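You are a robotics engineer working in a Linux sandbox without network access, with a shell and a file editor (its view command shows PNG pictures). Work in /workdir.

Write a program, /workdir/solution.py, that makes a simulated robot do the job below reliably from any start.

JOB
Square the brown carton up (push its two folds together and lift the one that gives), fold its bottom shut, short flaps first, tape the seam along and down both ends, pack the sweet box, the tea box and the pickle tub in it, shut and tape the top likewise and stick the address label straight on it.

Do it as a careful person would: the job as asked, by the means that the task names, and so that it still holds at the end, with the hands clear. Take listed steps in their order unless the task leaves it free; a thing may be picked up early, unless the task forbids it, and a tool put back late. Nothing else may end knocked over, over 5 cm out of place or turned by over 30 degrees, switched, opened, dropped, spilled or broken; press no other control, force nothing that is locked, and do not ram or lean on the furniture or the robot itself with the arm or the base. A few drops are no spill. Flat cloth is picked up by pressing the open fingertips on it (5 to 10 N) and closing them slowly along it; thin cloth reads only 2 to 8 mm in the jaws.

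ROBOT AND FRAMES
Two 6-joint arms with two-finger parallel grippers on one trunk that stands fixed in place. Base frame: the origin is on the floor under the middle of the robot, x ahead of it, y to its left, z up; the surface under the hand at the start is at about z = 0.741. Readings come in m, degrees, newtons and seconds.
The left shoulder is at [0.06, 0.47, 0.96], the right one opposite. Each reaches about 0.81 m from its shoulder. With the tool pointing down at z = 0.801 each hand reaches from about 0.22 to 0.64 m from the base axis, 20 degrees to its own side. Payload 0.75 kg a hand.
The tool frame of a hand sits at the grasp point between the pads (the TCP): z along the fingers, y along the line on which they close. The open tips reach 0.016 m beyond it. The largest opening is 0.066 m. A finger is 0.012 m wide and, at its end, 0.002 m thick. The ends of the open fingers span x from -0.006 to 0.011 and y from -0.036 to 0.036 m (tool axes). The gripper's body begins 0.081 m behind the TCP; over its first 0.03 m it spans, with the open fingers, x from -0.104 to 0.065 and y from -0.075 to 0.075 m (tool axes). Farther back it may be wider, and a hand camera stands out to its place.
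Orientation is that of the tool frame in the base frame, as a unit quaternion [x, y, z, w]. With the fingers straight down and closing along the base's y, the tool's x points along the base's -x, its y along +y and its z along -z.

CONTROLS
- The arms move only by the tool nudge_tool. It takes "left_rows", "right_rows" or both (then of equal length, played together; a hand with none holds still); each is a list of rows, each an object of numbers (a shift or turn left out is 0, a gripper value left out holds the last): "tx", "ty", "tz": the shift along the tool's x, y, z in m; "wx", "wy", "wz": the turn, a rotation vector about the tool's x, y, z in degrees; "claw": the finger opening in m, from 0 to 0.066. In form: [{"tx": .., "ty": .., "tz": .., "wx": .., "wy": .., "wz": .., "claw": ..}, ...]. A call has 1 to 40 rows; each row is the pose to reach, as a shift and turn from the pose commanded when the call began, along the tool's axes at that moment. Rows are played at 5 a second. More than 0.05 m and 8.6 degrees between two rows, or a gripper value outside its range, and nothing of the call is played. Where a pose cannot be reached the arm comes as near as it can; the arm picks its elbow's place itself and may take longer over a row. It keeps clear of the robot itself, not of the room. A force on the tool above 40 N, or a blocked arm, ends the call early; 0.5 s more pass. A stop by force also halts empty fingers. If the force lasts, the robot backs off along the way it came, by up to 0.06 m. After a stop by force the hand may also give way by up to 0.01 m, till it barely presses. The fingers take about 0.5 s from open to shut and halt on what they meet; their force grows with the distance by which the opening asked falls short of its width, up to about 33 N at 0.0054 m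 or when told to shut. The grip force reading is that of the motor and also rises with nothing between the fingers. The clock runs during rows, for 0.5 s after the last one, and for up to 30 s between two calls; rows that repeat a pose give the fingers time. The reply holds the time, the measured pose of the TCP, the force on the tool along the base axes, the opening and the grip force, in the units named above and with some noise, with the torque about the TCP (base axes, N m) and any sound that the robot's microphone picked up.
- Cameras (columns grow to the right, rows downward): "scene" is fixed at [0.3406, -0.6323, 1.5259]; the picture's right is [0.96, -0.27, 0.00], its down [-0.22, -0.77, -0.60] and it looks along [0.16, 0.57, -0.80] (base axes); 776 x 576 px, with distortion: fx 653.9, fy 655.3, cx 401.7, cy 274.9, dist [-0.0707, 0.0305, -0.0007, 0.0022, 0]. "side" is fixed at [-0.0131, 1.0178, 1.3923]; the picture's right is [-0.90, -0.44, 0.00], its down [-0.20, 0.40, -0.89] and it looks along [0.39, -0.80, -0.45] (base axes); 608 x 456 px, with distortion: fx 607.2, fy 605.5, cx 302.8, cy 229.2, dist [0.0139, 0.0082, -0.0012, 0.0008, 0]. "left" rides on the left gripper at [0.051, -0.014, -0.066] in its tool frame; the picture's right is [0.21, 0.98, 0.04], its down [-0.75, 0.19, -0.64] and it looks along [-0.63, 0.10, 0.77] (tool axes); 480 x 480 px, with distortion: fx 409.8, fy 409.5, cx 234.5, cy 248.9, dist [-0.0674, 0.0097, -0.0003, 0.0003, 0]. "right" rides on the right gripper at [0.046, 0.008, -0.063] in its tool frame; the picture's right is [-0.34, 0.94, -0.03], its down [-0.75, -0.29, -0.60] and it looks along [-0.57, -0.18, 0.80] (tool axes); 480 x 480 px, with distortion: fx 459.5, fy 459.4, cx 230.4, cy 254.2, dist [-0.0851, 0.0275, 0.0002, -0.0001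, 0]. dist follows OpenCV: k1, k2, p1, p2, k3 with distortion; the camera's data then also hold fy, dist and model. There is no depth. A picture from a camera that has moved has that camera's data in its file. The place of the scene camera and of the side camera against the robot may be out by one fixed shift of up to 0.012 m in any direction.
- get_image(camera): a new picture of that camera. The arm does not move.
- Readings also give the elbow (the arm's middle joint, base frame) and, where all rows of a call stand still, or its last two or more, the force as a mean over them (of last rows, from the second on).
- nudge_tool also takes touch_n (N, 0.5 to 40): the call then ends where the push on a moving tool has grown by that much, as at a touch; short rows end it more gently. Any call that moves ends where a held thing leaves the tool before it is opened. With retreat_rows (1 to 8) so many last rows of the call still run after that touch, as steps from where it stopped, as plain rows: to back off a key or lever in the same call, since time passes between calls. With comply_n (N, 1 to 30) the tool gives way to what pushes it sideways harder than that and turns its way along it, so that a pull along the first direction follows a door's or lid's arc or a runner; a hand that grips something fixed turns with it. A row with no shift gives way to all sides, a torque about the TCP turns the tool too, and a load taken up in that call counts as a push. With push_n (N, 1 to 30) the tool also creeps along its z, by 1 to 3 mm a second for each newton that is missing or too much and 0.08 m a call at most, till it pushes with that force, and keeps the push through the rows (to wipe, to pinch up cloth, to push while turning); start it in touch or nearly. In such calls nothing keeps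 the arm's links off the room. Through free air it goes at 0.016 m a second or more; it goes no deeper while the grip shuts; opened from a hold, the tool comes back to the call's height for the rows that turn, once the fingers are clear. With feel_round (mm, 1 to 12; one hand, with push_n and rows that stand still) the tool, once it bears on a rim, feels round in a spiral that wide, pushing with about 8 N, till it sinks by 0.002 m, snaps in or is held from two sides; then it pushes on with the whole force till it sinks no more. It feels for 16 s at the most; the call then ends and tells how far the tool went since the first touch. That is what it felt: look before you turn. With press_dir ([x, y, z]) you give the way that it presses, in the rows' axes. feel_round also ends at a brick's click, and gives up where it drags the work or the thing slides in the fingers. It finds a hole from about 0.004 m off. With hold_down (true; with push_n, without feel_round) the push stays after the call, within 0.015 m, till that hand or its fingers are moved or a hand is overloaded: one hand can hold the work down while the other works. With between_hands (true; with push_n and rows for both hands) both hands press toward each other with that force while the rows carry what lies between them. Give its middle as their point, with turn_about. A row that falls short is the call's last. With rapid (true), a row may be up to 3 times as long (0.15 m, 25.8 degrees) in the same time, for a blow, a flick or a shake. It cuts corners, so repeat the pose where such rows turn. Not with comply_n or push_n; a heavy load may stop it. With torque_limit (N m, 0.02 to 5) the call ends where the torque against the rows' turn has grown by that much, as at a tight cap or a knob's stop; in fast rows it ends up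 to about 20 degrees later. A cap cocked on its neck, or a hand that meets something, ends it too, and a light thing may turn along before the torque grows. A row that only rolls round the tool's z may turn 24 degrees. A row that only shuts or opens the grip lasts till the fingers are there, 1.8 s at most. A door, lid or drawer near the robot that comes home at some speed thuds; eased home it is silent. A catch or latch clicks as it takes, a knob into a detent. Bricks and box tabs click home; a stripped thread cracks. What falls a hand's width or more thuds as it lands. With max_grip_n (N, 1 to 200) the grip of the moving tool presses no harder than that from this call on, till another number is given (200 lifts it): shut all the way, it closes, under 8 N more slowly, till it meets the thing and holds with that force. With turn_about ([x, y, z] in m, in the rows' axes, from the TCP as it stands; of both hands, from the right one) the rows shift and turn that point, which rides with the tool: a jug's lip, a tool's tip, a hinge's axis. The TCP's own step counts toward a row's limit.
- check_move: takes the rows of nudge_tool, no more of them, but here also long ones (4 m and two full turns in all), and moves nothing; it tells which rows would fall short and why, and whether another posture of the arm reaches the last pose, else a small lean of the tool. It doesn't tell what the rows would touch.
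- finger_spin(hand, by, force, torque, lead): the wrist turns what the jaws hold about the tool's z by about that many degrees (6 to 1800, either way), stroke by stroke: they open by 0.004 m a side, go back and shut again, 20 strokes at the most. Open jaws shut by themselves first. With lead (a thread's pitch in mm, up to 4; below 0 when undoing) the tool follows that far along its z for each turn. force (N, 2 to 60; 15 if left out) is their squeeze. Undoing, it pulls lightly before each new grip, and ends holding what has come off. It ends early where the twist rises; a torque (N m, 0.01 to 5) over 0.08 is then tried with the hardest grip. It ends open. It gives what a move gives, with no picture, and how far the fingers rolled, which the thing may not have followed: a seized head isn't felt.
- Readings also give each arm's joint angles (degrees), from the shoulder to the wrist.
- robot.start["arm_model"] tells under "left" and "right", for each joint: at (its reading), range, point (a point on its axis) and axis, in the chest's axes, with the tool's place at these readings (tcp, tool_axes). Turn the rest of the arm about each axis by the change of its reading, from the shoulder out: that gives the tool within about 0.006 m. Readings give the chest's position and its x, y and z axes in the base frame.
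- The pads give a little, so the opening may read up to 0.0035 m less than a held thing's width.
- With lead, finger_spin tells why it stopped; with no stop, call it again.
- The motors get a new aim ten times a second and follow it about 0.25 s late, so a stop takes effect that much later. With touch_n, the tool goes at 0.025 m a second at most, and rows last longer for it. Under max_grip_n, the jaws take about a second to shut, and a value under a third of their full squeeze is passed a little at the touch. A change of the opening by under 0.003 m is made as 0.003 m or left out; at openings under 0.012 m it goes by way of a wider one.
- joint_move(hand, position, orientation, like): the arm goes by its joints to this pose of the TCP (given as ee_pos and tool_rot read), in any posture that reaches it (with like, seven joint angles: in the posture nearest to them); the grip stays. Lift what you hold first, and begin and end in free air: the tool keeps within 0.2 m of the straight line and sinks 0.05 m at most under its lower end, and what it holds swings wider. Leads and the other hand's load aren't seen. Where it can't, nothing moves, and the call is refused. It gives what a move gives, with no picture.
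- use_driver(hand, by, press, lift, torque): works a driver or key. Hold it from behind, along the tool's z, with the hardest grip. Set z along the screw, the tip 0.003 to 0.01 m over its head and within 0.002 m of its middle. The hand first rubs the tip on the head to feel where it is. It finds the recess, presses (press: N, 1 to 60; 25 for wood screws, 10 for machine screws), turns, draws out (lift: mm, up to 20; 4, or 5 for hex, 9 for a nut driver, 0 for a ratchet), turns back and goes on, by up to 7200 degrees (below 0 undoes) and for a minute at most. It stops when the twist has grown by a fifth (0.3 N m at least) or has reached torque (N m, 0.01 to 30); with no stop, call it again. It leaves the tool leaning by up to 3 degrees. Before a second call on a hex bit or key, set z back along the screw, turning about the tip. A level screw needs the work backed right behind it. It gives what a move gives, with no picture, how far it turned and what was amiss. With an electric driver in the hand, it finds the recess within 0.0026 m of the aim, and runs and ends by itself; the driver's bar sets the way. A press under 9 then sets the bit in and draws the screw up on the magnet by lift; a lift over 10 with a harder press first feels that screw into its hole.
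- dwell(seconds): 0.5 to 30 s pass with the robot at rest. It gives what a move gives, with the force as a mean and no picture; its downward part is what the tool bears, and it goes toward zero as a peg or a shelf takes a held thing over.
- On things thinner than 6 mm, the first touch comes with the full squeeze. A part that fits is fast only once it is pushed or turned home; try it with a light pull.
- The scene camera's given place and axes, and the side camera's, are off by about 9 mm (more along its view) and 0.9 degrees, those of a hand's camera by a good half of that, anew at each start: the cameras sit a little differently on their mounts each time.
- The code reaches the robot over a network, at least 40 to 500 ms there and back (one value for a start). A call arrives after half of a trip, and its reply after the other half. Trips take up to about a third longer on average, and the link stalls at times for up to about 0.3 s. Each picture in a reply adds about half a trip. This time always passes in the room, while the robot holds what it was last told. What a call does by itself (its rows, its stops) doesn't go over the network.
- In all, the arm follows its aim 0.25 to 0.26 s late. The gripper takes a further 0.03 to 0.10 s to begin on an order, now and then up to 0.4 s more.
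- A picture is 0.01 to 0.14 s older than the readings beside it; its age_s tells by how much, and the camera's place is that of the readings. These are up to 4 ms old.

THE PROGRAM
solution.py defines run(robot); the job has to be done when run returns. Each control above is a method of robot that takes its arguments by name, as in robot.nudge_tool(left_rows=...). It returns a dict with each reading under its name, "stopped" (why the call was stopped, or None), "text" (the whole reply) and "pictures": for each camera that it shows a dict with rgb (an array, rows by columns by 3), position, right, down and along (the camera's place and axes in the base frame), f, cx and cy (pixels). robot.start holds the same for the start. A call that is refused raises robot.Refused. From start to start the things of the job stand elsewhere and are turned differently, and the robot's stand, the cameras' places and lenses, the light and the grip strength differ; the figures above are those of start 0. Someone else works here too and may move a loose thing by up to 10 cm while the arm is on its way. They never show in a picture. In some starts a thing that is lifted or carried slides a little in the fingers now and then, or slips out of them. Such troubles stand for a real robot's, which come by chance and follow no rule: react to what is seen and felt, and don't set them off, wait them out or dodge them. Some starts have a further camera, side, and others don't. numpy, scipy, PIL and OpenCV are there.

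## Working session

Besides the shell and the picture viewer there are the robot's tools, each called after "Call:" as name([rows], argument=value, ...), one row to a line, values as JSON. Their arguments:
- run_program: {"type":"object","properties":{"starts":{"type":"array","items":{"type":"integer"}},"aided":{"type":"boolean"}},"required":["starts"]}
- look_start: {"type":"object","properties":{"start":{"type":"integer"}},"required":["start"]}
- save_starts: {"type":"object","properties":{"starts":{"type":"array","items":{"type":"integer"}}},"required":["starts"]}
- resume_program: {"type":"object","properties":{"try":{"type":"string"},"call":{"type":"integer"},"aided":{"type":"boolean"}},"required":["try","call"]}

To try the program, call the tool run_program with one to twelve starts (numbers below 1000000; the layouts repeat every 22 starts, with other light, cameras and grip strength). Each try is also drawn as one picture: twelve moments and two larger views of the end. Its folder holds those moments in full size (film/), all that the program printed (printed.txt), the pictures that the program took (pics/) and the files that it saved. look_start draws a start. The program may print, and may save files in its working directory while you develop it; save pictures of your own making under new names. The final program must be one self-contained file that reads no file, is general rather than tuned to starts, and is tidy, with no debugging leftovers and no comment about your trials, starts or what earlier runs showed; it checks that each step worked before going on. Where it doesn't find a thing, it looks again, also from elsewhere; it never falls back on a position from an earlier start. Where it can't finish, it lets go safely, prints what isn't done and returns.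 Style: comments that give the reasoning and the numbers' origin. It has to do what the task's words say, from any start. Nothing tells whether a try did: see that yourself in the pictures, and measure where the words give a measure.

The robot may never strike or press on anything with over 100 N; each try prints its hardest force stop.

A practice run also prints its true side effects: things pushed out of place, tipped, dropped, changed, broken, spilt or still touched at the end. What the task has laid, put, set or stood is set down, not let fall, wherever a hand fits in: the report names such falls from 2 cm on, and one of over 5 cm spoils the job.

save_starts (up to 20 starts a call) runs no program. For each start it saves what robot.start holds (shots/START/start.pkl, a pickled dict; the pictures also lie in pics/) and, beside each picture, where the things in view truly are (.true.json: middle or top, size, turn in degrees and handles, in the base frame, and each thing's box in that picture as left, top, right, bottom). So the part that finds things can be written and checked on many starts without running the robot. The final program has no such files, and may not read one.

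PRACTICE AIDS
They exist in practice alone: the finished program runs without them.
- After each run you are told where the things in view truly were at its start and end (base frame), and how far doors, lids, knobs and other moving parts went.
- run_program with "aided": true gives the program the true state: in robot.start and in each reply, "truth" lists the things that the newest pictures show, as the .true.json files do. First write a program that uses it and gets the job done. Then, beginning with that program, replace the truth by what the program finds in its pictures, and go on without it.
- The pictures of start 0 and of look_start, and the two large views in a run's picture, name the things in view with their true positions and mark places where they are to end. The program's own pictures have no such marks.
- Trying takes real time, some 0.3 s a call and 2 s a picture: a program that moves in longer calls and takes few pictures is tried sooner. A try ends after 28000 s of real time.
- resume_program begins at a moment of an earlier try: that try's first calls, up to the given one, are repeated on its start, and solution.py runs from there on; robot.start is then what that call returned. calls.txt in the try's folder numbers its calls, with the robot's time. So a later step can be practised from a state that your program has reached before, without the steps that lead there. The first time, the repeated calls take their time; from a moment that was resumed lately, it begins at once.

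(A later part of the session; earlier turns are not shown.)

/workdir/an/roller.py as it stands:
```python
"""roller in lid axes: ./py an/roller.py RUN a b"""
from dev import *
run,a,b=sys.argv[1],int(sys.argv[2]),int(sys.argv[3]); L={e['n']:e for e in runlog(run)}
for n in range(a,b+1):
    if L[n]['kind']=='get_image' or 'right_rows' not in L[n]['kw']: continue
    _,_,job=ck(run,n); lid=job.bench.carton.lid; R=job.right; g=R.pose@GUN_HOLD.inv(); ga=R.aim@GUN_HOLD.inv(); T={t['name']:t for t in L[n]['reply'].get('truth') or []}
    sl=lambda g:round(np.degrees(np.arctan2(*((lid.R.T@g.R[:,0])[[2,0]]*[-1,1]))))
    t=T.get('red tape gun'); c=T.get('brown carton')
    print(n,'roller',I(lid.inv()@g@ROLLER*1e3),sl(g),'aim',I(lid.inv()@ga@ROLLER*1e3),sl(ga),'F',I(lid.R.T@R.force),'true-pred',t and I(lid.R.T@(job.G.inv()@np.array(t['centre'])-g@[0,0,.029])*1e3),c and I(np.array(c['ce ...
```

View /workdir/v/a.png

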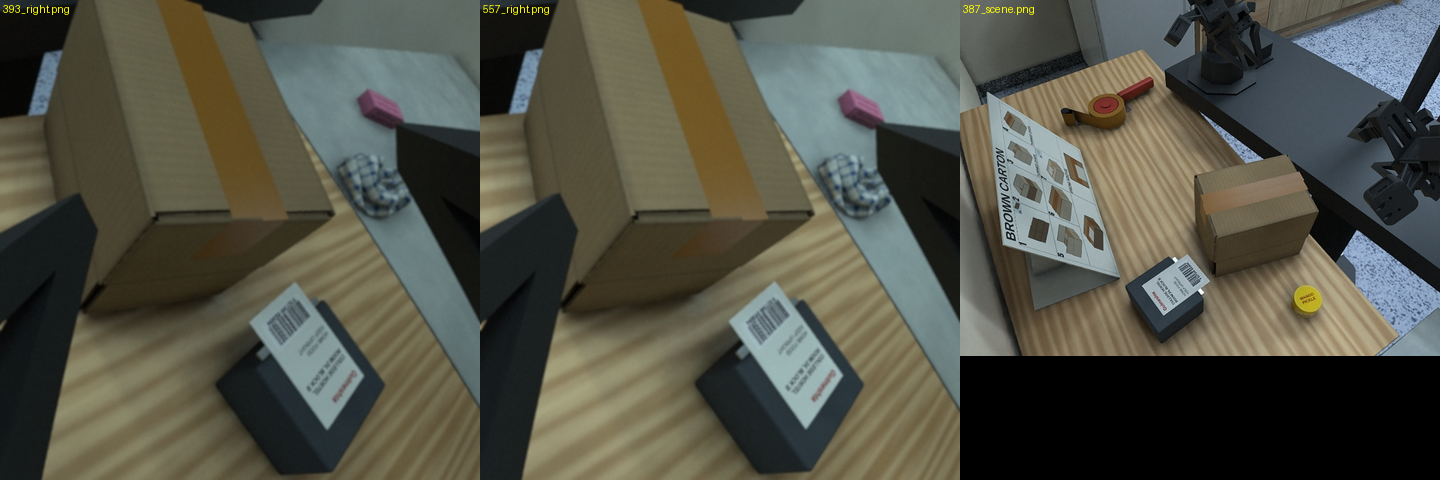

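```bash
cd /workdir && ./py an/roller.py 070_start34/ 476 493 | cut -c1-150;  ./py an/roller.py 070_start31/ 554 560| cut -c1-150; ./py an/roller.py 070_start29/ 535 541| cut -c1-150; echo bottom; n=$(grep "snap" runs/070_start34/log.txt | head -1 | cut -d' ' -f2); ./py an/roller.py 070_start34/ $((n-5)) $n | cut -c1-150; grep "^taped" runs/070_start{29,31,34}/log.txt
```

```text
476 roller [132,-8,-50] 100 aim [133,-6,-52] 100 F [-1,-2,-7] true-pred [0,0,1] [393,-97,790] 
477 roller [102,1,-47] 101 aim [63,10,-46] 103 F [13,10,-5] true-pred [2,1,1] [393,-97,790] rip
478 roller [101,1,-3] 101 aim [62,13,1] 103 F [7,0,-9] true-pred [4,1,1] [393,-97,790] snap, rip
479 roller [107,3,30] 91 aim [108,2,31] 90 F [8,12,-2] true-pred [-1,0,-2] [393,-97,790] 
480 roller [26,5,18] 86 aim [17,-6,-7] 87 F [4,6,7] true-pred [-1,0,-2] [393,-97,790] rip, rip
481 roller [32,2,17] 86 aim [38,-12,-11] 86 F [0,3,9] true-pred [-1,-1,-2] [393,-97,790] 
486 roller [-100,0,10] 46 aim [-110,-9,-11] 48 F [3,-6,3] true-pred [0,0,1] [393,-97,790] rip, rip, rip, rip, rip
487 roller [-118,-3,8] 39 aim [-122,-9,-9] 40 F [5,-5,1] true-pred [0,-1,1] [393,-97,790] 
488 roller [-137,1,5] 21 aim [-135,-1,3] 21 F [6,-7,-2] true-pred [1,1,-4] [393,-97,790] 
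489 roller [-113,0,-15] 20 aim [-80,-4,-18] 19 F [-4,-3,-1] true-pred [1,0,-7] [393,-97,790] rip, rip
490 roller [-112,1,-42] 25 aim [-79,-4,-42] 24 F [-12,8,-8] true-pred [1,0,-7] [393,-97,790] snap, rip
491 roller [-108,1,-44] 45 aim [-75,-3,-40] 44 F [-12,8,-7] true-pred [-1,0,-7] [393,-97,790] snap
492 roller [-166,-1,-21] 50 aim [-166,0,-20] 50 F [0,1,-9] true-pred [-1,0,-8] [393,-97,790] 
554 roller [-114,-3,12] 38 aim [-122,-8,-9] 40 F [5,-7,3] true-pred [5,-2,-5] [397,-109,785] rip
555 roller [-137,-1,6] 21 aim [-135,0,3] 20 F [6,-9,-2] true-pred [7,-1,-7] [398,-109,785] 
556 roller [-119,-2,-18] 21 aim [-81,-5,-18] 19 F [-5,-8,-1] true-pred [7,-1,-9] [398,-109,785] rip, rip
557 roller [-117,-1,-47] 25 aim [-80,-6,-47] 24 F [-13,7,-7] true-pred [6,-1,-10] [398,-109,785] snap, rip
558 roller [-112,2,-42] 45 aim [-76,-4,-45] 44 F [-11,8,-6] true-pred [4,-1,-12] [398,-109,785] snap
559 roller [-168,-3,-21] 50 aim [-166,0,-20] 50 F [0,1,-8] true-pred [2,0,-12] [398,-109,785] 
535 roller [-111,-1,13] 38 aim [-117,-8,-3] 40 F [3,-4,2] true-pred [0,-2,2] [339,-143,797] 
536 roller [-134,1,5] 18 aim [-132,0,4] 17 F [5,-5,-2] true-pred [0,-1,0] [339,-143,797] 
537 roller [-120,-2,-16] 17 aim [-91,-6,-17] 16 F [-4,-5,-2] true-pred [0,-1,0] [340,-143,797] rip
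538 roller [-120,-1,-47] 22 aim [-90,-6,-46] 21 F [-13,6,-8] true-pred [0,-1,0] [340,-143,797] rip, snap, rip
539 roller [-108,-2,-47] 45 aim [-86,-4,-44] 44 F [-9,5,-7] true-pred [-1,-1,-4] [340,-143,797] rip, snap
540 roller [-169,-1,-21] 50 aim [-166,0,-20] 50 F [-1,0,-9] true-pred [-1,0,-4] [340,-143,797] 
bottom
265 roller [-102,0,10] 45 aim [-112,-7,-10] 46 F [3,-5,2] true-pred [0,1,0] [403,-169,864] rip, rip, rip, rip, rip
266 roller [-122,-5,-1] 40 aim [-121,-7,-8] 40 F [2,-3,-4] true-pred [0,2,-3] [403,-169,864] 
267 roller [-134,2,8] 15 aim [-133,0,3] 14 F [4,-4,-2] true-pred [0,1,-2] [403,-169,864] 
268 roller [-109,-1,-15] 14 aim [-87,-4,-17] 13 F [-4,-3,-2] true-pred [0,0,-6] [403,-169,864] rip
269 roller [-108,0,-37] 19 aim [-86,-4,-37] 18 F [-11,8,-7] true-pred [-1,1,-5] [403,-169,864] rip
270 roller [-102,-1,-37] 45 aim [-80,-2,-34] 44 F [-9,7,-6] true-pred [-2,0,-5] [403,-169,864] snap
runs/070_start29/log.txt:taped 349 True [6,6,6,6,6,6,6,6,6,6,5,5,5] [7,8,8,7,7,7,7,7,6,5,3,2,2] | [8,8,8,7] | [4,4,4,4] |
runs/070_start29/log.txt:taped 564 True [6,6,6,6,6,6,6,6,6,5,5,5,5] [_,_,_,_,_,_,_,7,6,5,4,2,1] | [7,7,7,7] | [3,3,3,3] |
runs/070_start31/log.txt:taped 362 True [6,6,6,6,6,6,6,6,6,5,5,6,5] [7,7,7,7,7,7,6,6,5,4,3,3,5] | [5,5,5,5] | [3,3,3,3] |
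runs/070_start31/log.txt:taped 583 True [6,6,6,6,6,6,6,5,5,5,5,5,7] [7,7,7,6,7,7,6,6,6,5,4,3,3] | [6,6,6,5] | [3,3,3,3] |
runs/070_start34/log.txt:taped 296 True [6,6,6,6,6,6,5,5,5,5,5,5,5] [_,_,_,_,_,_,_,7,6,6,4,3,4] | [5,5,5,4] | [3,3,3,2] |
runs/070_start34/log.txt:taped 517 True [6,5,6,6,6,5,5,5,5,5,5,5,5] [_,_,_,_,_,_,_,7,7,7,6,4,3] | [5,4,5,5] | [4,3,4,3] |
```

```bash
cd /workdir && sed -n '1,45p' src/a_geom.py; grep -n "if not .*move\|if not .*creep\|return self.play\|\.play(\|self.note(" src/[b-h]_*.py | cut -c1-170; grep -h "w0\b" /dev/null; ./py an/calls.py 070_start34/ 517 553 label | grep -v " [dj] " | sed 's/ C.*\] label/ label/' | cut -c1-110
```

```text
import itertools
import re
from contextlib import suppress
from functools import lru_cache

import cv2
import numpy as np
from scipy.optimize import least_squares
from scipy.spatial.transform import Rotation

# ======================================================================== geometry

EX, EY, UP = np.eye(3)


class Failed(Exception):
    """A step cannot be done, or its check shows that it did not work."""


class NoRoom(Failed):
    """An arm finds no way to make a move. Nothing has moved."""


class OutOfReach(Failed):
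    """An arm cannot follow the way that it is given."""


class Missed(Failed):
    """A hand has missed a thing, or lost it."""


def unit(v):
    v = np.asarray(v, float)
    return v / np.linalg.norm(v)


def norm(v):
    return float(np.linalg.norm(v))


def sind(deg):
    return np.sin(np.radians(deg))


def cosd(deg):
src/b_arm.py:115:        self.note(robot.start)
src/b_arm.py:159:            if self.note(self.robot.nudge_tool(**call, **options)):
src/b_arm.py:173:        return self.play({arm: poses + poses[-1:] * rest}, {arm: claw}, **options)
src/b_arm.py:183:        return self.play({arm: r[1:] + r[-1:] * rest for arm, r in rows.items()}, {}, **options)
src/b_arm.py:201:            if not self.move(arm, start.toward(goal, k / stages), step=.008):
src/b_arm.py:206:        self.note(self.robot.dwell(seconds=seconds))
src/b_arm.py:268:        if not self.note(reply):
src/b_arm.py:317:        if not arm.holding and abs(arm.width - move.opening) > .003:
src/h_job.py:49:        if not body.move(arm, hold, step=.012) or norm(arm.pose.p - hold.p) > .009:
src/h_job.py:96:        if not body.move(arm, lifted(low, -.002), step=.005) or arm.width < .015:
src/h_job.py:287:        if not self.body.move_both({arm: [arm.pressing(pose, force, tip) for pose, force in zip(way, forces)],
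src/h_job.py:346:        body.play({left: rows}, {left: [opening for opening, _ in stages]})
src/h_job.py:425:        if not self.body.move(right, [right.pressing(rolling(lid, x, z, slope), lid.R @ [fx, 0, fz], roller)
517 g right label[617,140,813] y-81 t0  
520 g left label[617,140,813] y-81 t0 label[643,144,775] y-81 t0  
521 g scene label[617,140,813] y-81 t0 label[643,144,775] y-81 t0  
522 n l4 [535,184,1019] F[-6,2,0] w24 label[617,140,813] y-81 t0 label[643,144,775] y-81 t0  
525 n l2 [556,126,811] F[-3,5,2] w24 label[617,140,813] y-81 t0 label[643,144,775] y-81 t0  
526 n l5 [581,131,813] F[-6,5,3] w24 label[617,140,813] y-81 t0 label[643,144,775] y-81 t0  
527 n l2 [582,130,810] F[-5,4,3] w24 label[617,140,813] y-81 t0 label[643,144,775] y-81 t0  
528 n l4 [586,129,822] F[-8,5,10] w0 label[620,141,822] y-78 t0 label[643,144,775] y-81 t0  
529 n l10 [554,124,849] F[5,-4,-4] w0 label[585,136,836] y-79 t24 label[643,144,775] y-81 t0  
530 n l5 [552,126,886] F[-1,1,-4] w0 label[574,136,858] y-79 t45 label[643,144,775] y-81 t0  
533 n l2 [440,-2,946] F[3,-5,-3] w0 label[461,-13,918] y-119 t43  
534 n l20 [420,12,853] F[0,0,5] w0 label[451,-4,852] y-119 t0  
535 n r4 [528,-227,961] F[-3,0,0] w30 label[451,-4,852] y-119 t0  
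537 n r11 [478,-25,845] F[-6,-7,18] w30 label[451,-4,852] y-119 t0  
538 n l4 [418,13,852] F[4,-4,-4] w12 label[449,-3,848] y-119 t0  
539 n l9 [390,32,855] F[3,-4,-3] w12 label[449,-3,844] y-119 t0  
540 n l5 [333,63,896] F[3,-4,-4] w12 label[449,-3,844] y-119 t0  
542 n r5 [475,-26,873] F[2,1,-3] w30 label[449,-3,843] y-119 t0  
544 n r11 [451,-7,845] F[-1,-2,20] w30 label[449,-2,843] y-120 t0  
545 n r5 [451,-7,876] F[4,4,-2] w30 label[449,-2,843] y-120 t0  
547 n r11 [422,11,846] F[-5,-5,20] w30 label[449,-2,843] y-120 t0  
548 n r9 [410,-5,912] F[6,7,-1] w30 label[449,-2,843] y-120 t0  
```

```bash
cd /workdir && cat src/h_job.py
```

```text
# ======================================================================== the job

class Job:
    def __init__(self, robot):
        self.body = Body(robot)
        self.bench = Bench(self.body)
        self.plan = Plan(self.bench)
        self.left, self.right = self.body.arms
        self.gun_shift = Pose()         # how far the robot has moved the tape gun from where it lay
        self.gun_way = None             # the way by which the gun was taken from its place
        self.tacked = False             # whether tape holds the upper flaps down

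    def steps(self):
        """What is to be done, in order."""
        sweets, tea, tub = self.bench.goods
        return [('finding the things', self.bench.survey), ('planning where to work', self.prepare), ('making room', self.clear),
                ('opening the carton', self.open_carton), ('squaring it up', self.square), ('setting it in place', self.set_in_place),
                ('shutting the bottom', self.shut), ('taping the bottom', self.tape),
                ('turning the carton over', self.turn_over), ('spreading its top flaps', self.splay),
                ('packing the sweet box', lambda: self.pack(sweets, 1)), ('packing the tea box', lambda: self.pack(tea, -1)),
                ('packing the pickle tub', lambda: self.pack(tub, 0)), ('setting it in place', self.set_in_place),
                ('shutting the top', self.shut), ('taping the top', self.tape), ('sticking the label on', self.stick_label),
                ('tidying up', self.tidy_up)]

    def prepare(self):
        self.persist(self.bench.gun, self.right, self.ready_gun)
        self.plan.make()

    def approach(self, thing, move):
        """Begin the move that `move()` gives for the thing's place. It may have been moved meanwhile, so look from there."""
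        stayed = False
        for _ in range(5):
            before, arm = thing.pose, getattr(self, move().hand)
            way, *rest = self.body.begin(move())
            sure = self.bench.confirm(thing, self.bench.sight.picture(arm)) or stayed
            if not sure:
                self.bench.seek(thing, arm)
            stayed = norm(thing.pose.p - before.p) < .012
            if sure and stayed:
                return [thing.pose @ before.inv() @ pose for pose in way], *rest
        raise Failed(f'the {thing.name} is not where it seems to be')

    def grasp(self, arm, thing, hold, width, **options):
        """Go the last of the way to the hold and shut the jaws, which should then stand that wide."""
        body = self.body
        body.settle(arm)
        if not body.move(arm, hold, step=.012) or norm(arm.pose.p - hold.p) > .009:
            raise Missed(f'the fingers came down on the {thing.name}')
        body.settle(arm)
        if abs(body.grip(arm, 0., **options) - width) > .2 * width:
            raise Missed(f'the jaws missed the {thing.name}')
        arm.carry(thing)

    def withdraw(self, arm):
        """Let go, and draw the hand back and up as far as the arm can."""
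        arm.carry(False)
        arm.idle = True
        with suppress(Failed):
            self.body.move(arm, arm.pose, rest=3, claw=min(arm.width + .025, OPEN), max_grip_n=200)
            self.body.move(arm, arm.aim.back(.03), step=.012)
            self.body.move(arm, lifted(arm.aim, .05))

    def regain(self, thing, arm, trouble):
        """The hand has missed the thing or lost it. It backs off and looks for it."""
        print(f'{trouble}; trying again')
        self.withdraw(arm)
        self.bench.seek(thing, arm)

    def persist(self, thing, arm, action):
        for _ in range(3):
            try:
                return action()
            except Missed as trouble:
                self.regain(thing, arm, trouble)
        return action()

    # -------------------------------------------------------------------- the goods

    def take(self, good, arm, dip):
        body = self.body
        (above, over, hold), = self.approach(good, lambda: taking(good, good.pose, arm.hand, dip, LEANS))
        body.move(arm, over)
        self.grasp(arm, good, hold, good.size[1], max_grip_n=GENTLE)
        good.size[:2] *= (arm.width + .001) / good.size[1]
        arm.carry(good, good.boxes(good_hold(good, dip).inv()))
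        del body.things[good.name]
        body.move(arm, [over, above])

    def set_down(self, arm, low):
        """Lower what the hand holds till it bears at the hand's pose `low`, and let go."""
        body = self.body
        body.move(arm, lifted(low, .012), step=.014)
        body.settle(arm)
        if not body.move(arm, lifted(low, -.002), step=.005) or arm.width < .015:
            raise Failed(f'the {arm.holding.name} was not set down properly')
        arm.carry(False)
        body.grip(arm, min(arm.width + .02, OPEN), max_grip_n=200)

    def put_aside(self, good, arm, suits):
        """Move the good to a free spot that suits; False if this arm cannot."""
        bench, body = self.bench, self.body
        others = body.solids(without=['table', good.name])
        room = np.minimum(np.minimum(self.plan.keep_out.distance(bench.places + .03 * UP), others.distance(bench.places)), .085)
        places = bench.places[np.argsort(.05 * np.linalg.norm(bench.places - good.pose.p, axis=1) - room)]
        spots = [placed(p, azimuth(p - shoulder('left')) + turn) for p in places for turn in (0, 35, -35, 70)]
        spots = [spot for spot in spots if others.distance(skin_of(good.boxes(spot))).min() > .028
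                 and (bench.table.inv() @ skin_of(good.boxes(spot)))[:, 0].min() > .01]
        for dip in filter(lambda dip: self.body.can(taking(good, good.pose, arm.hand, dip, LEANS)), TAKING_DIPS):
            for spot in filter(lambda spot: suits(good, spot) and self.body.can(taking(good, spot, arm.hand, dip)), spots):
                try:
                    self.take(good, arm, dip)
                    (above, over, low), = body.begin(taking(good, spot, arm.hand, dip))
                    body.move(arm, over)
                    self.set_down(arm, low)
                    bench.enter(good, spot)
                    body.move(arm, [over, above])
                    arm.idle = True
                except Missed as trouble:
                    self.regain(good, arm, trouble)
                return True
        return False

    def clear(self):
        """Put the goods where they are out of the way and the left hand can take them for packing."""
        def ready(good, pose):
            return self.plan.keep_out.distance(skin_of(good.boxes(pose))).min() > (.012 if pose is good.pose else .02) and all(
                self.body.can(taking(good, pose, 'left', dip), CARD) for dip in (78, 66))

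        def in_reach(good, pose):
            return self.body.can(taking(good, pose, 'left', TAKING_DIPS[1]))

        for _ in range(10):
            waiting = [good for good in self.bench.goods if not ready(good, good.pose)]
            if not (any(self.put_aside(good, self.left, ready) for good in waiting)
                    or any(self.put_aside(good, self.right, in_reach) for good in waiting if not in_reach(good, good.pose))):
                return

    def pack(self, good, place):
        self.persist(good, self.left, lambda: self.put_in(good, place))

    def put_in(self, good, place):
        body, arm = self.body, self.left
        dip = body.choose(packing(self.bench.carton.lid, good, place))[2]
        self.take(good, arm, dip)
        (high, over, low), _ = body.begin(packing(self.bench.carton.lid, good, place, [dip]))
        body.move(arm, over, step=.018)
        self.set_down(arm, low)
        body.move(arm, [low.back(.025), over, high], step=.015)

    # -------------------------------------------------------------------- squaring up

    def drag(self):
        body, bench, flat = self.body, self.bench, self.bench.carton
        ways = {arm: body.begin(dragging(flat, self.plan.flat, arm.hand))[0] for arm in body.arms}
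        body.move_both({arm: [way[1], arm.pressing(way[1], -10 * UP)] for arm, way in ways.items()}, step=.012)
        body.move_both({arm: [arm.pressing(b, 3 * unit(b.p - a.p + 1e-6) - 10 * UP) for a, b in zip(way[1:-2], way[2:-1])]
                        for arm, way in ways.items()}, step=.012)
        body.move_both({arm: way[-2:] for arm, way in ways.items()})
        bench.enter_carton(flat.at(sliding(flat, self.plan.flat)[-1]))
        bench.watch([self.right], .03)

    def squeeze(self, higher):
        """Push the folds together and lift the right one.

        It gives only if the push passes between the two layers; 4 mm above or below, it clamps them
        shut. So the right hand first feels for the table, and takes its height from there.
        """
        body, left, right, flat = self.body, self.left, self.right, self.bench.carton
        along = flat.pose.R[:, 0]
        (_, before, *arc), tip = body.begin(popping(flat))
        (_, stop), = body.begin(stopping(flat))
        ground = lifted(before, self.bench.height - min((before @ corner)[2] for corner in (FRONT_TIP, REAR_TIP)))
        body.move_both({left: [lifted(stop, .008)], right: [lifted(ground, .008)]})
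        body.settle(left, right)
        body.move_both({left: [left.pressing(stop, -10 * UP)], right: [right.pressing(ground, -8 * UP)]}, step=.008)
        higher += np.clip(right.pose.p[2] - ground.p[2], -.004, .005)
        body.move(right, lifted(before, higher))
        body.creep(right, lifted(arc[0], higher).shifted(-.01 * along), 4)
        pushes = [push * unit(flat.edge(0) - pose @ tip) for pose, (_, push) in zip(arc, GIVING)]
        body.move_both({right: [right.pressing(lifted(pose, higher), push, tip) for pose, push in zip(arc, pushes)],
                        left: [left.pressing(stop, -.6 * level(push) - 10 * UP) for push in pushes]}, step=.007)
        body.move_both({right: [right.pose, right.pose.shifted(.05 * along - .02 * UP)], left: [left.pose] * 2}, step=.01)
        body.move_both({right: [right.aim.shifted(.02 * along + .06 * UP)], left: [left.aim.shifted(.06 * UP - .015 * along)]})
        left.idle = right.idle = True

    def open_carton(self):
        bench = self.bench
        for higher in (0, .002, -.002, .004, 0):
            for _ in range(2):
                if not lies_at(bench.carton, self.plan.flat):
                    self.drag()
            self.squeeze(higher)
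            if bench.watch(self.body.arms, .03, corners=(2, 40)).corner > 9:
                return
            bench.carton.corner = FLAT.corner
        raise Failed('the carton does not give')

    def square(self):
        """Stand the tube up, bend it past square since the creases spring back, and fold in a short flap that keeps it square."""
        body, bench, right, spot = self.body, self.bench, self.right, self.plan.bend
        way, hold = body.begin(raising(bench.carton, spot))
        body.move(right, way[1:3])
        if body.grip(right, 0.) < .0015:
            raise Failed('the jaws missed the flap')
        body.move(right, way[3:8], rest=3)
        body.move(right, way[8], step=.008)
        bench.enter_carton(bent(spot, OPENED))
        if not any(self.bend(hold) for _ in range(3)):
            raise Failed('the tube does not stay open')
        if not any(self.crease() for _ in range(3)):
            raise Failed('the first short flap does not stay in')
        body.grip(right, .03)
        body.move(right, lifted(right.aim.back(.03), .012))
        bench.watch(body.arms, corners=(80, 96), flaps={(LEFT, BOTTOM): (40, 25)})

    def bend(self, hold):
        body, bench, left, right, spot = self.body, self.bench, self.left, self.right, self.plan.bend
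        first = bench.enter_carton(bent(spot, bench.carton.corner))
        body.move(right, first.flap(BACK, BOTTOM) @ hold, step=.012)
        _, manner = body.begin(bending(spot, first.corner))
        for corners, gap in ((np.linspace(first.corner, OVERBENT, 12), 0), (np.linspace(150, 75, 6), .025)):
            tubes = [bent(spot, corner) for corner in corners]
            body.move_both({left: [pushing_wall(tube, *manner, gap) for tube in tubes],
                            right: [tube.flap(BACK, BOTTOM) @ hold for tube in tubes]}, step=.015)
        body.move(left, left.aim.back(.04))
        # The tube has turned in the jaws, so they let it settle on the table and take it anew.
        tube = bench.enter_carton(bent(lifted(spot, -.006), 84))
        body.move(right, lifted(tube.flap(BACK, BOTTOM) @ hold, -.003))
        body.grip(right, .024)
        tube = bench.watch([left], .03, corners=(12, 92))
        body.move(right, tube.flap(BACK, BOTTOM) @ hold, step=.008)
        if body.grip(right, 0.) < .0015:
            raise Failed('the jaws missed the flap')
        return tube.corner > 58

    def crease(self):
        body, bench, left, right, tube = self.body, self.bench, self.left, self.right, self.bench.carton
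        square, hold = tube.at(tube.wall(BACK) @ Carton(Pose(), 90.).wall(BACK).inv(), 90.), right.aim
        lid = placed(square.lid.p, azimuth(square.pose.R[:, 0]))
        way, = body.begin(creasing(lid))
        body.settle(left)
        self.fold(left, way[1:], [.8 * folding_force(lid, -EX, f, .058) for f in FOLD], hold, 0)
        body.move_both({left: [way[-1].shifted(lid.R @ [-.07, 0, .07])], right: [hold]})
        bench.enter_carton(square)
        return bench.watch([left], corners=(80, 96), flaps={(LEFT, BOTTOM): (40, 25, 0)}).flaps[LEFT, BOTTOM] > 14

    def set_in_place(self):
        body, bench, carton = self.body, self.bench, self.bench.carton
        if carton.upper == BOTTOM:
            goal, arm, walls, lift = standing(self.plan.bottom, carton.corner), self.right, (FRONT, BACK), .014
        else:
            goal, arm, walls, lift = standing(self.plan.top, upper=TOP), self.left, (LEFT,), 0
        way, = body.begin(carrying(carton, goal, arm.hand, walls, lift))
        body.move(arm, way[1], step=.015)
        if body.grip(arm, 0.) < .0015:
            raise Failed('the jaws missed the flap')
        body.move(arm, way[2:5], step=.015, turn=6)
        body.grip(arm, .03)
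        body.move(arm, way[5])
        bench.enter_carton(carton.at(goal.pose))

    # -------------------------------------------------------------------- shutting

    def note_flaps(self, *angles):
        """Note the angles of the upper flaps: near and far short, far and near long. Gives their keys."""
        carton = self.bench.carton
        keys = [carton.facing(carton.lid.R @ side) for side in (-EX, EX, EY, -EY)]
        carton.flaps.update(zip(keys, angles))
        self.bench.enter_carton(carton)
        return keys

    def watch_flaps(self, arms, *angles):
        """Look at the standing carton. Gives its lid and the angles of its upper flaps.

        Each angle is given as a number where it is known, and else as a list of those that are likely.
        """
        keys = self.note_flaps(*(np.ravel(angle)[0] for angle in angles))
< truncated lines 281-308 >
... rests[0]) for f in FOLD], stop, 0)
        body.move_both({left: [left.pressing(near[-1], -14 * UP)] * 2, right: [p.shifted(.006 * lid.R[:, 0]) for p in (stop, far[1])]}, step=.012)
        self.fold(right, far[1:-1], [folding_force(lid, EX, f, .065) for f in FOLD[:-1]], near[-1], 14, outer_tip(stop.R, lid.R[:, 0]))
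        body.move(right, [right.pressing(lifted(far[-1], .003), -5 * UP), right.pressing(far[-1], -8 * UP)], step=.005)
        # A centimetre deep: any higher and the long flap jams on the short ones, much deeper and it meets the hand.
        self.sink(right, far[-1].p[2] - .008)
        body.move_both({left: [lifted(near[-1], .015), near[-1].shifted(lid.R @ [-.09, 0, .03])],
                        right: [right.pressing(right.aim, -5 * UP)] * 2})
        self.sink(right, far[-1].p[2] - .01)
        lid, rests = self.watch_flaps([left], down, down, long, long)

        way, = body.begin(wringing(lid, rests[2]), .015)
        body.move(left, way[1], step=.015)
        body.settle(left)
        body.grip(left, 0.)
        body.move(left, way[2:-1], step=.01)
        body.grip(left, .024)
        body.move(left, way[-1])
        self.note_flaps(down, down, WRUNG)

        way, = body.begin(far_long(lid), .015)
        hold = way[-1]
        self.fold(left, way[1:], [folding_force(lid, EY, f, out, WRUNG) for f, out in long_fold(WRUNG)], right.aim, 1)
        body.move(left, left.pressing(hold, -14 * UP))
        body.move(right, [right.pose, right.pose.back(.12)])
        lid, rests = self.watch_flaps([right], down, down, down, long)

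        way, = body.begin(near_long(lid, rests[3]))
        self.fold(right, way[1:], [folding_force(lid, -EY, f, out, rests[3]) for f, out in long_fold(rests[3])], hold, 14)
        body.move(right, right.pressing(way[-1], -14 * UP))

        # The left hand, tilted so that its free finger clears the near flap's edge, opens across the seam and holds both flaps.
        toward = np.sign(hold.R[:, 1] @ lid.R[:, 1])
        stages = [(0, 5), (0, 10)] + [(w, 10) for w in np.linspace(.012, .048, 6)] + [(.048, 10), (.048, 5), (.048, 0), (.048, 0)]
        rows = []
        for k, (opening, tilt) in enumerate(stages):
            tip = FRONT_TIP + EY * toward * opening / 2
            pose = with_tip(hold @ FRONT_TIP, rot(lid.R[:, 0], -tilt) @ hold.R, tip)
            rows.append(left.pressing(pose, -14 * UP, tip) if k < 9 else left.pressing(pose, -22 * UP, FRONT_TIP))
        body.play({left: rows}, {left: [opening for opening, _ in stages]})
        body.move(right, [right.pose, right.pose.back(.08)])
        lid, _ = self.watch_flaps([right], down, down, down, down)
        tips = np.array([lid.inv() @ left.pose @ (FRONT_TIP + EY * side * left.width / 2) for side in (-1, 1)])
        if tips[:, 1].min() > -.004 or tips[:, 1].max() < .004 or np.abs(tips[:, 2]).max() > .012:
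            raise Failed('the left hand does not hold both long flaps down')

    # -------------------------------------------------------------------- taping

    def shift_gun(self, change):
        """Slide the gun to a pose that is given in its own axes."""
        body, gun, right = self.body, self.bench.gun, self.right
        way, = body.begin(shifting_gun(gun.pose, gun.pose @ change))
        self.grasp(right, gun, way[1], HANDLE)
        body.move(right, way[2:-1], step=.008, turn=4)
        right.carry(False)
        body.grip(right, .048)
        self.bench.enter(gun, gun.pose @ change)
        self.gun_shift = self.gun_shift @ change
        body.move(right, way[-1])
        self.bench.seek(gun, right)

    def ready_gun(self):
        """Where the wrist cannot turn to the handle's heading, or the trunk is in the way, the gun is first turned a little."""
        gun, others = self.bench.gun, self.body.solids(without=['table', 'tape gun'])
        changes = sorted(itertools.product((0, .02, -.02, .04), (0, .02, -.02, .04, -.04), range(-50, 51, 5)), key=lambda c: norm(c * np.array([600, 600, 1])))

        def handy(pose, play):
            return all(self.body.can(taking_gun(pose @ placed((0, 0, 0), turn))) for turn in np.arange(-play, play + 1, 2))

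        def suits(change):
            points = skin_of(gun.boxes(gun.pose @ change))
            return others.distance(points).min() > .01 and handy(gun.pose @ change, 6)

        for _ in range(3):
            if handy(gun.pose, 2):
                return
            self.bench.seek(gun, self.right)
            for change in filter(suits, (placed((x, y, 0), turn) for x, y, turn in changes)):
                if self.body.can(shifting_gun(gun.pose, gun.pose @ change)):
                    self.shift_gun(change)
                    break

    def take_gun(self):
        body, gun, right = self.body, self.bench.gun, self.right
        self.ready_gun()
        way, = self.approach(gun, lambda: taking_gun(gun.pose))
        body.move(right, way[1], step=.018)
        self.grasp(right, gun, way[2], HANDLE)
        right.carry(gun, gun.boxes(GUN_HOLD.inv()), (4., GUN_HOLD.inv() @ [.02, 0, .029]))
        del body.things[gun.name]
        self.gun_way = self.gun_way or way
        body.move(right, way[3], step=.015)

    def put_gun_back(self):
        body, right, way = self.body, self.right, self.gun_way
        body.begin(Move('right', right.width, [(0, [way[3], way[2]])], touches=['table'], least=-.01))
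        self.set_down(right, way[2])
        self.bench.enter(self.bench.gun, way[2] @ GUN_HOLD.inv())
        body.move(right, way[1::-1])
        self.gun_way, right.idle = None, True

    def tidy_up(self):
        """The gun goes back as near to where it lay as the hand can bring it."""
        def restore():
            changes = (Pose().toward(self.gun_shift.inv(), share) for share in np.linspace(1, .2, 9))
            for change in itertools.islice((c for c in changes if self.body.can(shifting_gun(gun.pose, gun.pose @ c))), 1):
                self.shift_gun(change)

        gun = self.bench.gun
        if norm(self.gun_shift.p) > .025 or self.gun_shift.angle_to(Pose()) > 18:
            self.bench.seek(gun, self.right)
            self.persist(gun, self.right, restore)
        for arm in self.body.arms:
            self.body.park(arm)

    def roll(self, *stations, step=.007):
        """Each station is the roller's x and z over the seam, the gun's slope, and the push along x and z. Gives where the roller is."""
        right, lid, roller = self.right, self.bench.carton.lid, GUN_HOLD.inv() @ ROLLER
        if not self.body.move(right, [right.pressing(rolling(lid, x, z, slope), lid.R @ [fx, 0, fz], roller)
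                                      for x, z, slope, fx, fz in stations], step=step, turn=4):
            raise Failed('the tape gun was stopped')
        at = lid.inv() @ right.pose @ roller
        if norm(at[::2] - stations[-1][:2]) > .03 + .0015 * norm(stations[-1][3:]):
            raise Failed('the tape gun has caught on something')
        return at

    def begin_strip(self, far):
        """Up the far wall and along a third of the seam.

        The tape takes hold under about 10 N. Unrolling it takes about 4 N and, on bare card, is heard as a rip.
        """
        body, roll = self.body, self.roll
        roll((WALL + .012, -TAIL - .004, far, 0, 0))
        body.settle(self.right)
        # The roller rises as it comes in: rolled back over its own start, the tape would snap.
        roll((WALL, -TAIL, far, -11, 1), step=.005)
        body.heard = ''
        roll((WALL, -.03, far, -11, 2), (WALL, -.008, far, -11, 3), step=.01)
        if not (self.tacked or body.heard.endswith('rip')):
            raise Failed('the tape does not take hold')
        # The roller has to be clear of the edge before it goes on, or it would push the carton along.
        over = ROOF + .007
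        over += max(ROOF + .003 - roll((WALL, .002, far, -5, 4), (WALL - .002, over, 90, -2, 4))[2], 0)
        body.heard = ''
        roll((WALL - .002, over, 90, -2, 4), (END - .008, over, 85, -4, 2), (END - .016, ROOF, 85, -4, -7), (.04, ROOF, 85, -4, -8))
        roll((.04, ROOF, 85, 0, -10))
        if not (self.tacked or body.heard.endswith('rip')):
            raise Failed('the tape does not run along the seam')

    def end_strip(self, near):
        """On along the seam and down the near wall; there the gun is tilted so that its blade cuts."""
        body, roll = self.body, self.roll
        roll((.03, ROOF, 85, -4, -8), (-.07, ROOF, 60, -4, -8), (.008 - END, ROOF, 38, -4, -8))
        # Again the roller has to be clear of the edge, but only just: drawn far out, the tape tears.
        over, flat = WALL + .002, near - 5
        over += np.clip(roll((-WALL, ROOF, 30, -4, -1), (-over, .006, flat, -3, -1))[0] + WALL + .003, -.004, .02)
        deep = roll((-over, .006, flat, -3, -1), (-over, -.003, flat, 0, -4), (-WALL, -.006, flat, 10, -3), (-WALL, -.016, flat, 10, -1), step=.005)[0] + WALL
        # The push turns the gun in the jaws. Then the roller seems to be in the wall, and it is lower than it seems.
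        low = np.clip(deep, .003, .014) - TAIL
        roll((-WALL, low, near, 10, -1), step=.008)
        body.heard = ''
        for higher, slope in ((0, 46), (0, 54), (.002, 60), (.009, 54), (.011, 64), (.016, 70)):
            roll((-WALL, low + higher, slope, 10, -1))
            if body.heard.endswith('snap'):
                roll((-WALL - .03, low + higher, slope, 0, 0), (-WALL - .045, -.02, 50, 0, 0), step=.012)
                return
        raise Failed('the tape is not cut')

    def lift_off(self, arm):
        self.body.move(arm, [arm.pose, arm.pose.back(.07)], step=.015)
        arm.idle = True

    def steady(self):
        (_, hold), = self.body.begin(steadying(self.bench.carton.lid), .015)
        self.body.move(self.left, [hold, self.left.pressing(hold, -18 * UP)], step=.01)

    def lay_strip(self):
        """Fetch the gun, run it over the seam and put it back. Each strip starts from a fresh grip, as the gun creeps in the jaws."""
        body, left, right, lid = self.body, self.left, self.right, self.bench.carton.lid
        self.take_gun()
        if left.idle:
            self.steady()
        try:
            _, far, near = body.begin(taping(lid, self.bench.gun), .02, alone=True)
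            self.begin_strip(far)
            if not self.tacked:
                # That much tape holds the flaps. The left hand makes way and holds the carton from the side.
                self.tacked = True
                self.lift_off(left)
                self.steady()
            self.end_strip(near)
        except Failed as trouble:
            if not right.holding:
                raise
            print(trouble)
            outward = lid.R[:, 0] * np.sign((lid.inv() @ right.pose @ GUN_HOLD.inv() @ ROLLER)[0])
            with suppress(OutOfReach):
                body.move(right, [right.pose, right.pose.shifted(.025 * outward + .01 * UP)], step=.01)
                body.move(right, lifted(right.aim, .04), step=.01)
        if self.tacked:
            self.lift_off(left)
            body.park(left)
        self.put_gun_back()

    def tape(self):
        """If the strip is not seen to be whole, another one is laid over it."""
        bench, self.tacked = self.bench, False
        for _ in range(4):
            self.persist(bench.gun, self.right, self.lay_strip)
            bench.watch([arm for arm in self.body.arms if arm.idle])
            if self.tacked and bench.taped():
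                return
        raise Failed('the tape does not cover the seam and both ends')

    # -------------------------------------------------------------------- turning over

    def turn_over(self):
        body, bench = self.body, self.bench
        goal = standing(self.plan.fill, upper=TOP)
        plans = {arm: body.begin(turning(bench.carton, goal, arm.hand)) for arm in body.arms}
        body.move_both({arm: [way[1].shifted(-.006 * inward[0])] for arm, (way, inward) in plans.items()})
        body.settle(*body.arms)
        squeezing = {arm: [arm.pressing(pose, 10 * n) for pose, n in zip(way[1:], inward)] for arm, (way, inward) in plans.items()}
        body.move_both({arm: way[:1] for arm, way in squeezing.items()}, step=.004)
        body.move_both({arm: way[1:-1] for arm, way in squeezing.items()}, step=.012)
        body.move_both({arm: way[-1:] for arm, way in squeezing.items()}, step=.005)
        body.move_both({arm: [arm.pose, way[-1]] for arm, (way, _) in plans.items()}, step=.008)
        bench.enter_carton(goal)
        bench.watch(body.arms)

    def splay(self):
        """Bend both long flaps outward, each against the other, so that the gripper fits in."""
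        body, lid = self.body, self.bench.carton.lid
        for _ in range(3):
            ways = {arm: body.begin(splaying(lid, arm.hand))[0] for arm in body.arms}
            body.move_both({arm: way[1:2] for arm, way in ways.items()})
            body.move_both({arm: [arm.pressing(pose, folding_force(lid, EY * SIDE[arm.hand], min(f, 0), .058)) for pose, f in zip(way[1:], SPLAY)]
                            for arm, way in ways.items()}, step=.008)
            body.move_both({arm: [arm.pose, lifted(arm.pose, .09)] for arm in body.arms}, step=.012)
            lid, rests = self.watch_flaps(body.arms, 0, 0, [-45, 0], [-45, 0])
            if max(rests[2:]) < -25:
                return
        raise Failed('the long flaps do not stay spread')

    # -------------------------------------------------------------------- the label

    def press_label(self, x):
        (_, press), = self.body.begin(pressing_lid(self.bench.carton.lid, 'right', x, LABEL_SIDE, .03, (75, 68, 60, 52, 44)), .015)
        self.body.move(self.right, [press, self.right.pressing(press, -10 * UP)], step=.008, rest=2)

    def stick_label(self):
        body, bench, left, right, label = self.body, self.bench, self.left, self.right, self.bench.label
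        lid = bench.carton.lid
        bench.seek(label, left)
        way, swerve, roll = body.begin(taking_label(label, lid, body.can), .02)
        body.settle(left)
        body.move(left, way[1], step=.008)
        body.settle(left)
        body.grip(left, 0.)
        body.move(left, way[2], step=.006)
        left.carry(label, [Box(way[1].inv() @ label.pose, (-.057, .057), (-.038, .038), label.size[2] + np.array([-.03, .005]))])
        body.move(left, lifted(way[2], .04), step=.012)
        way, = body.begin(laying_label(lid, swerve, roll), .015)
        body.settle(left)
        body.move(left, way[1:], step=.006)
        left.carry(False)
        self.press_label(.03)
        body.move(left, lifted(way[-1], .006), claw=.012, rest=3)
        body.move(left, way[-1].shifted(lid.R @ [-.035, 0, .007]), step=.005)
        body.move(left, way[-1].shifted(lid.R @ [-.1, 0, .05]))
        body.park(left)
        for x in (0, -.033):
            body.move(right, [right.pose, lifted(right.pose, .03)])
            self.press_label(x)
        self.lift_off(right)
```

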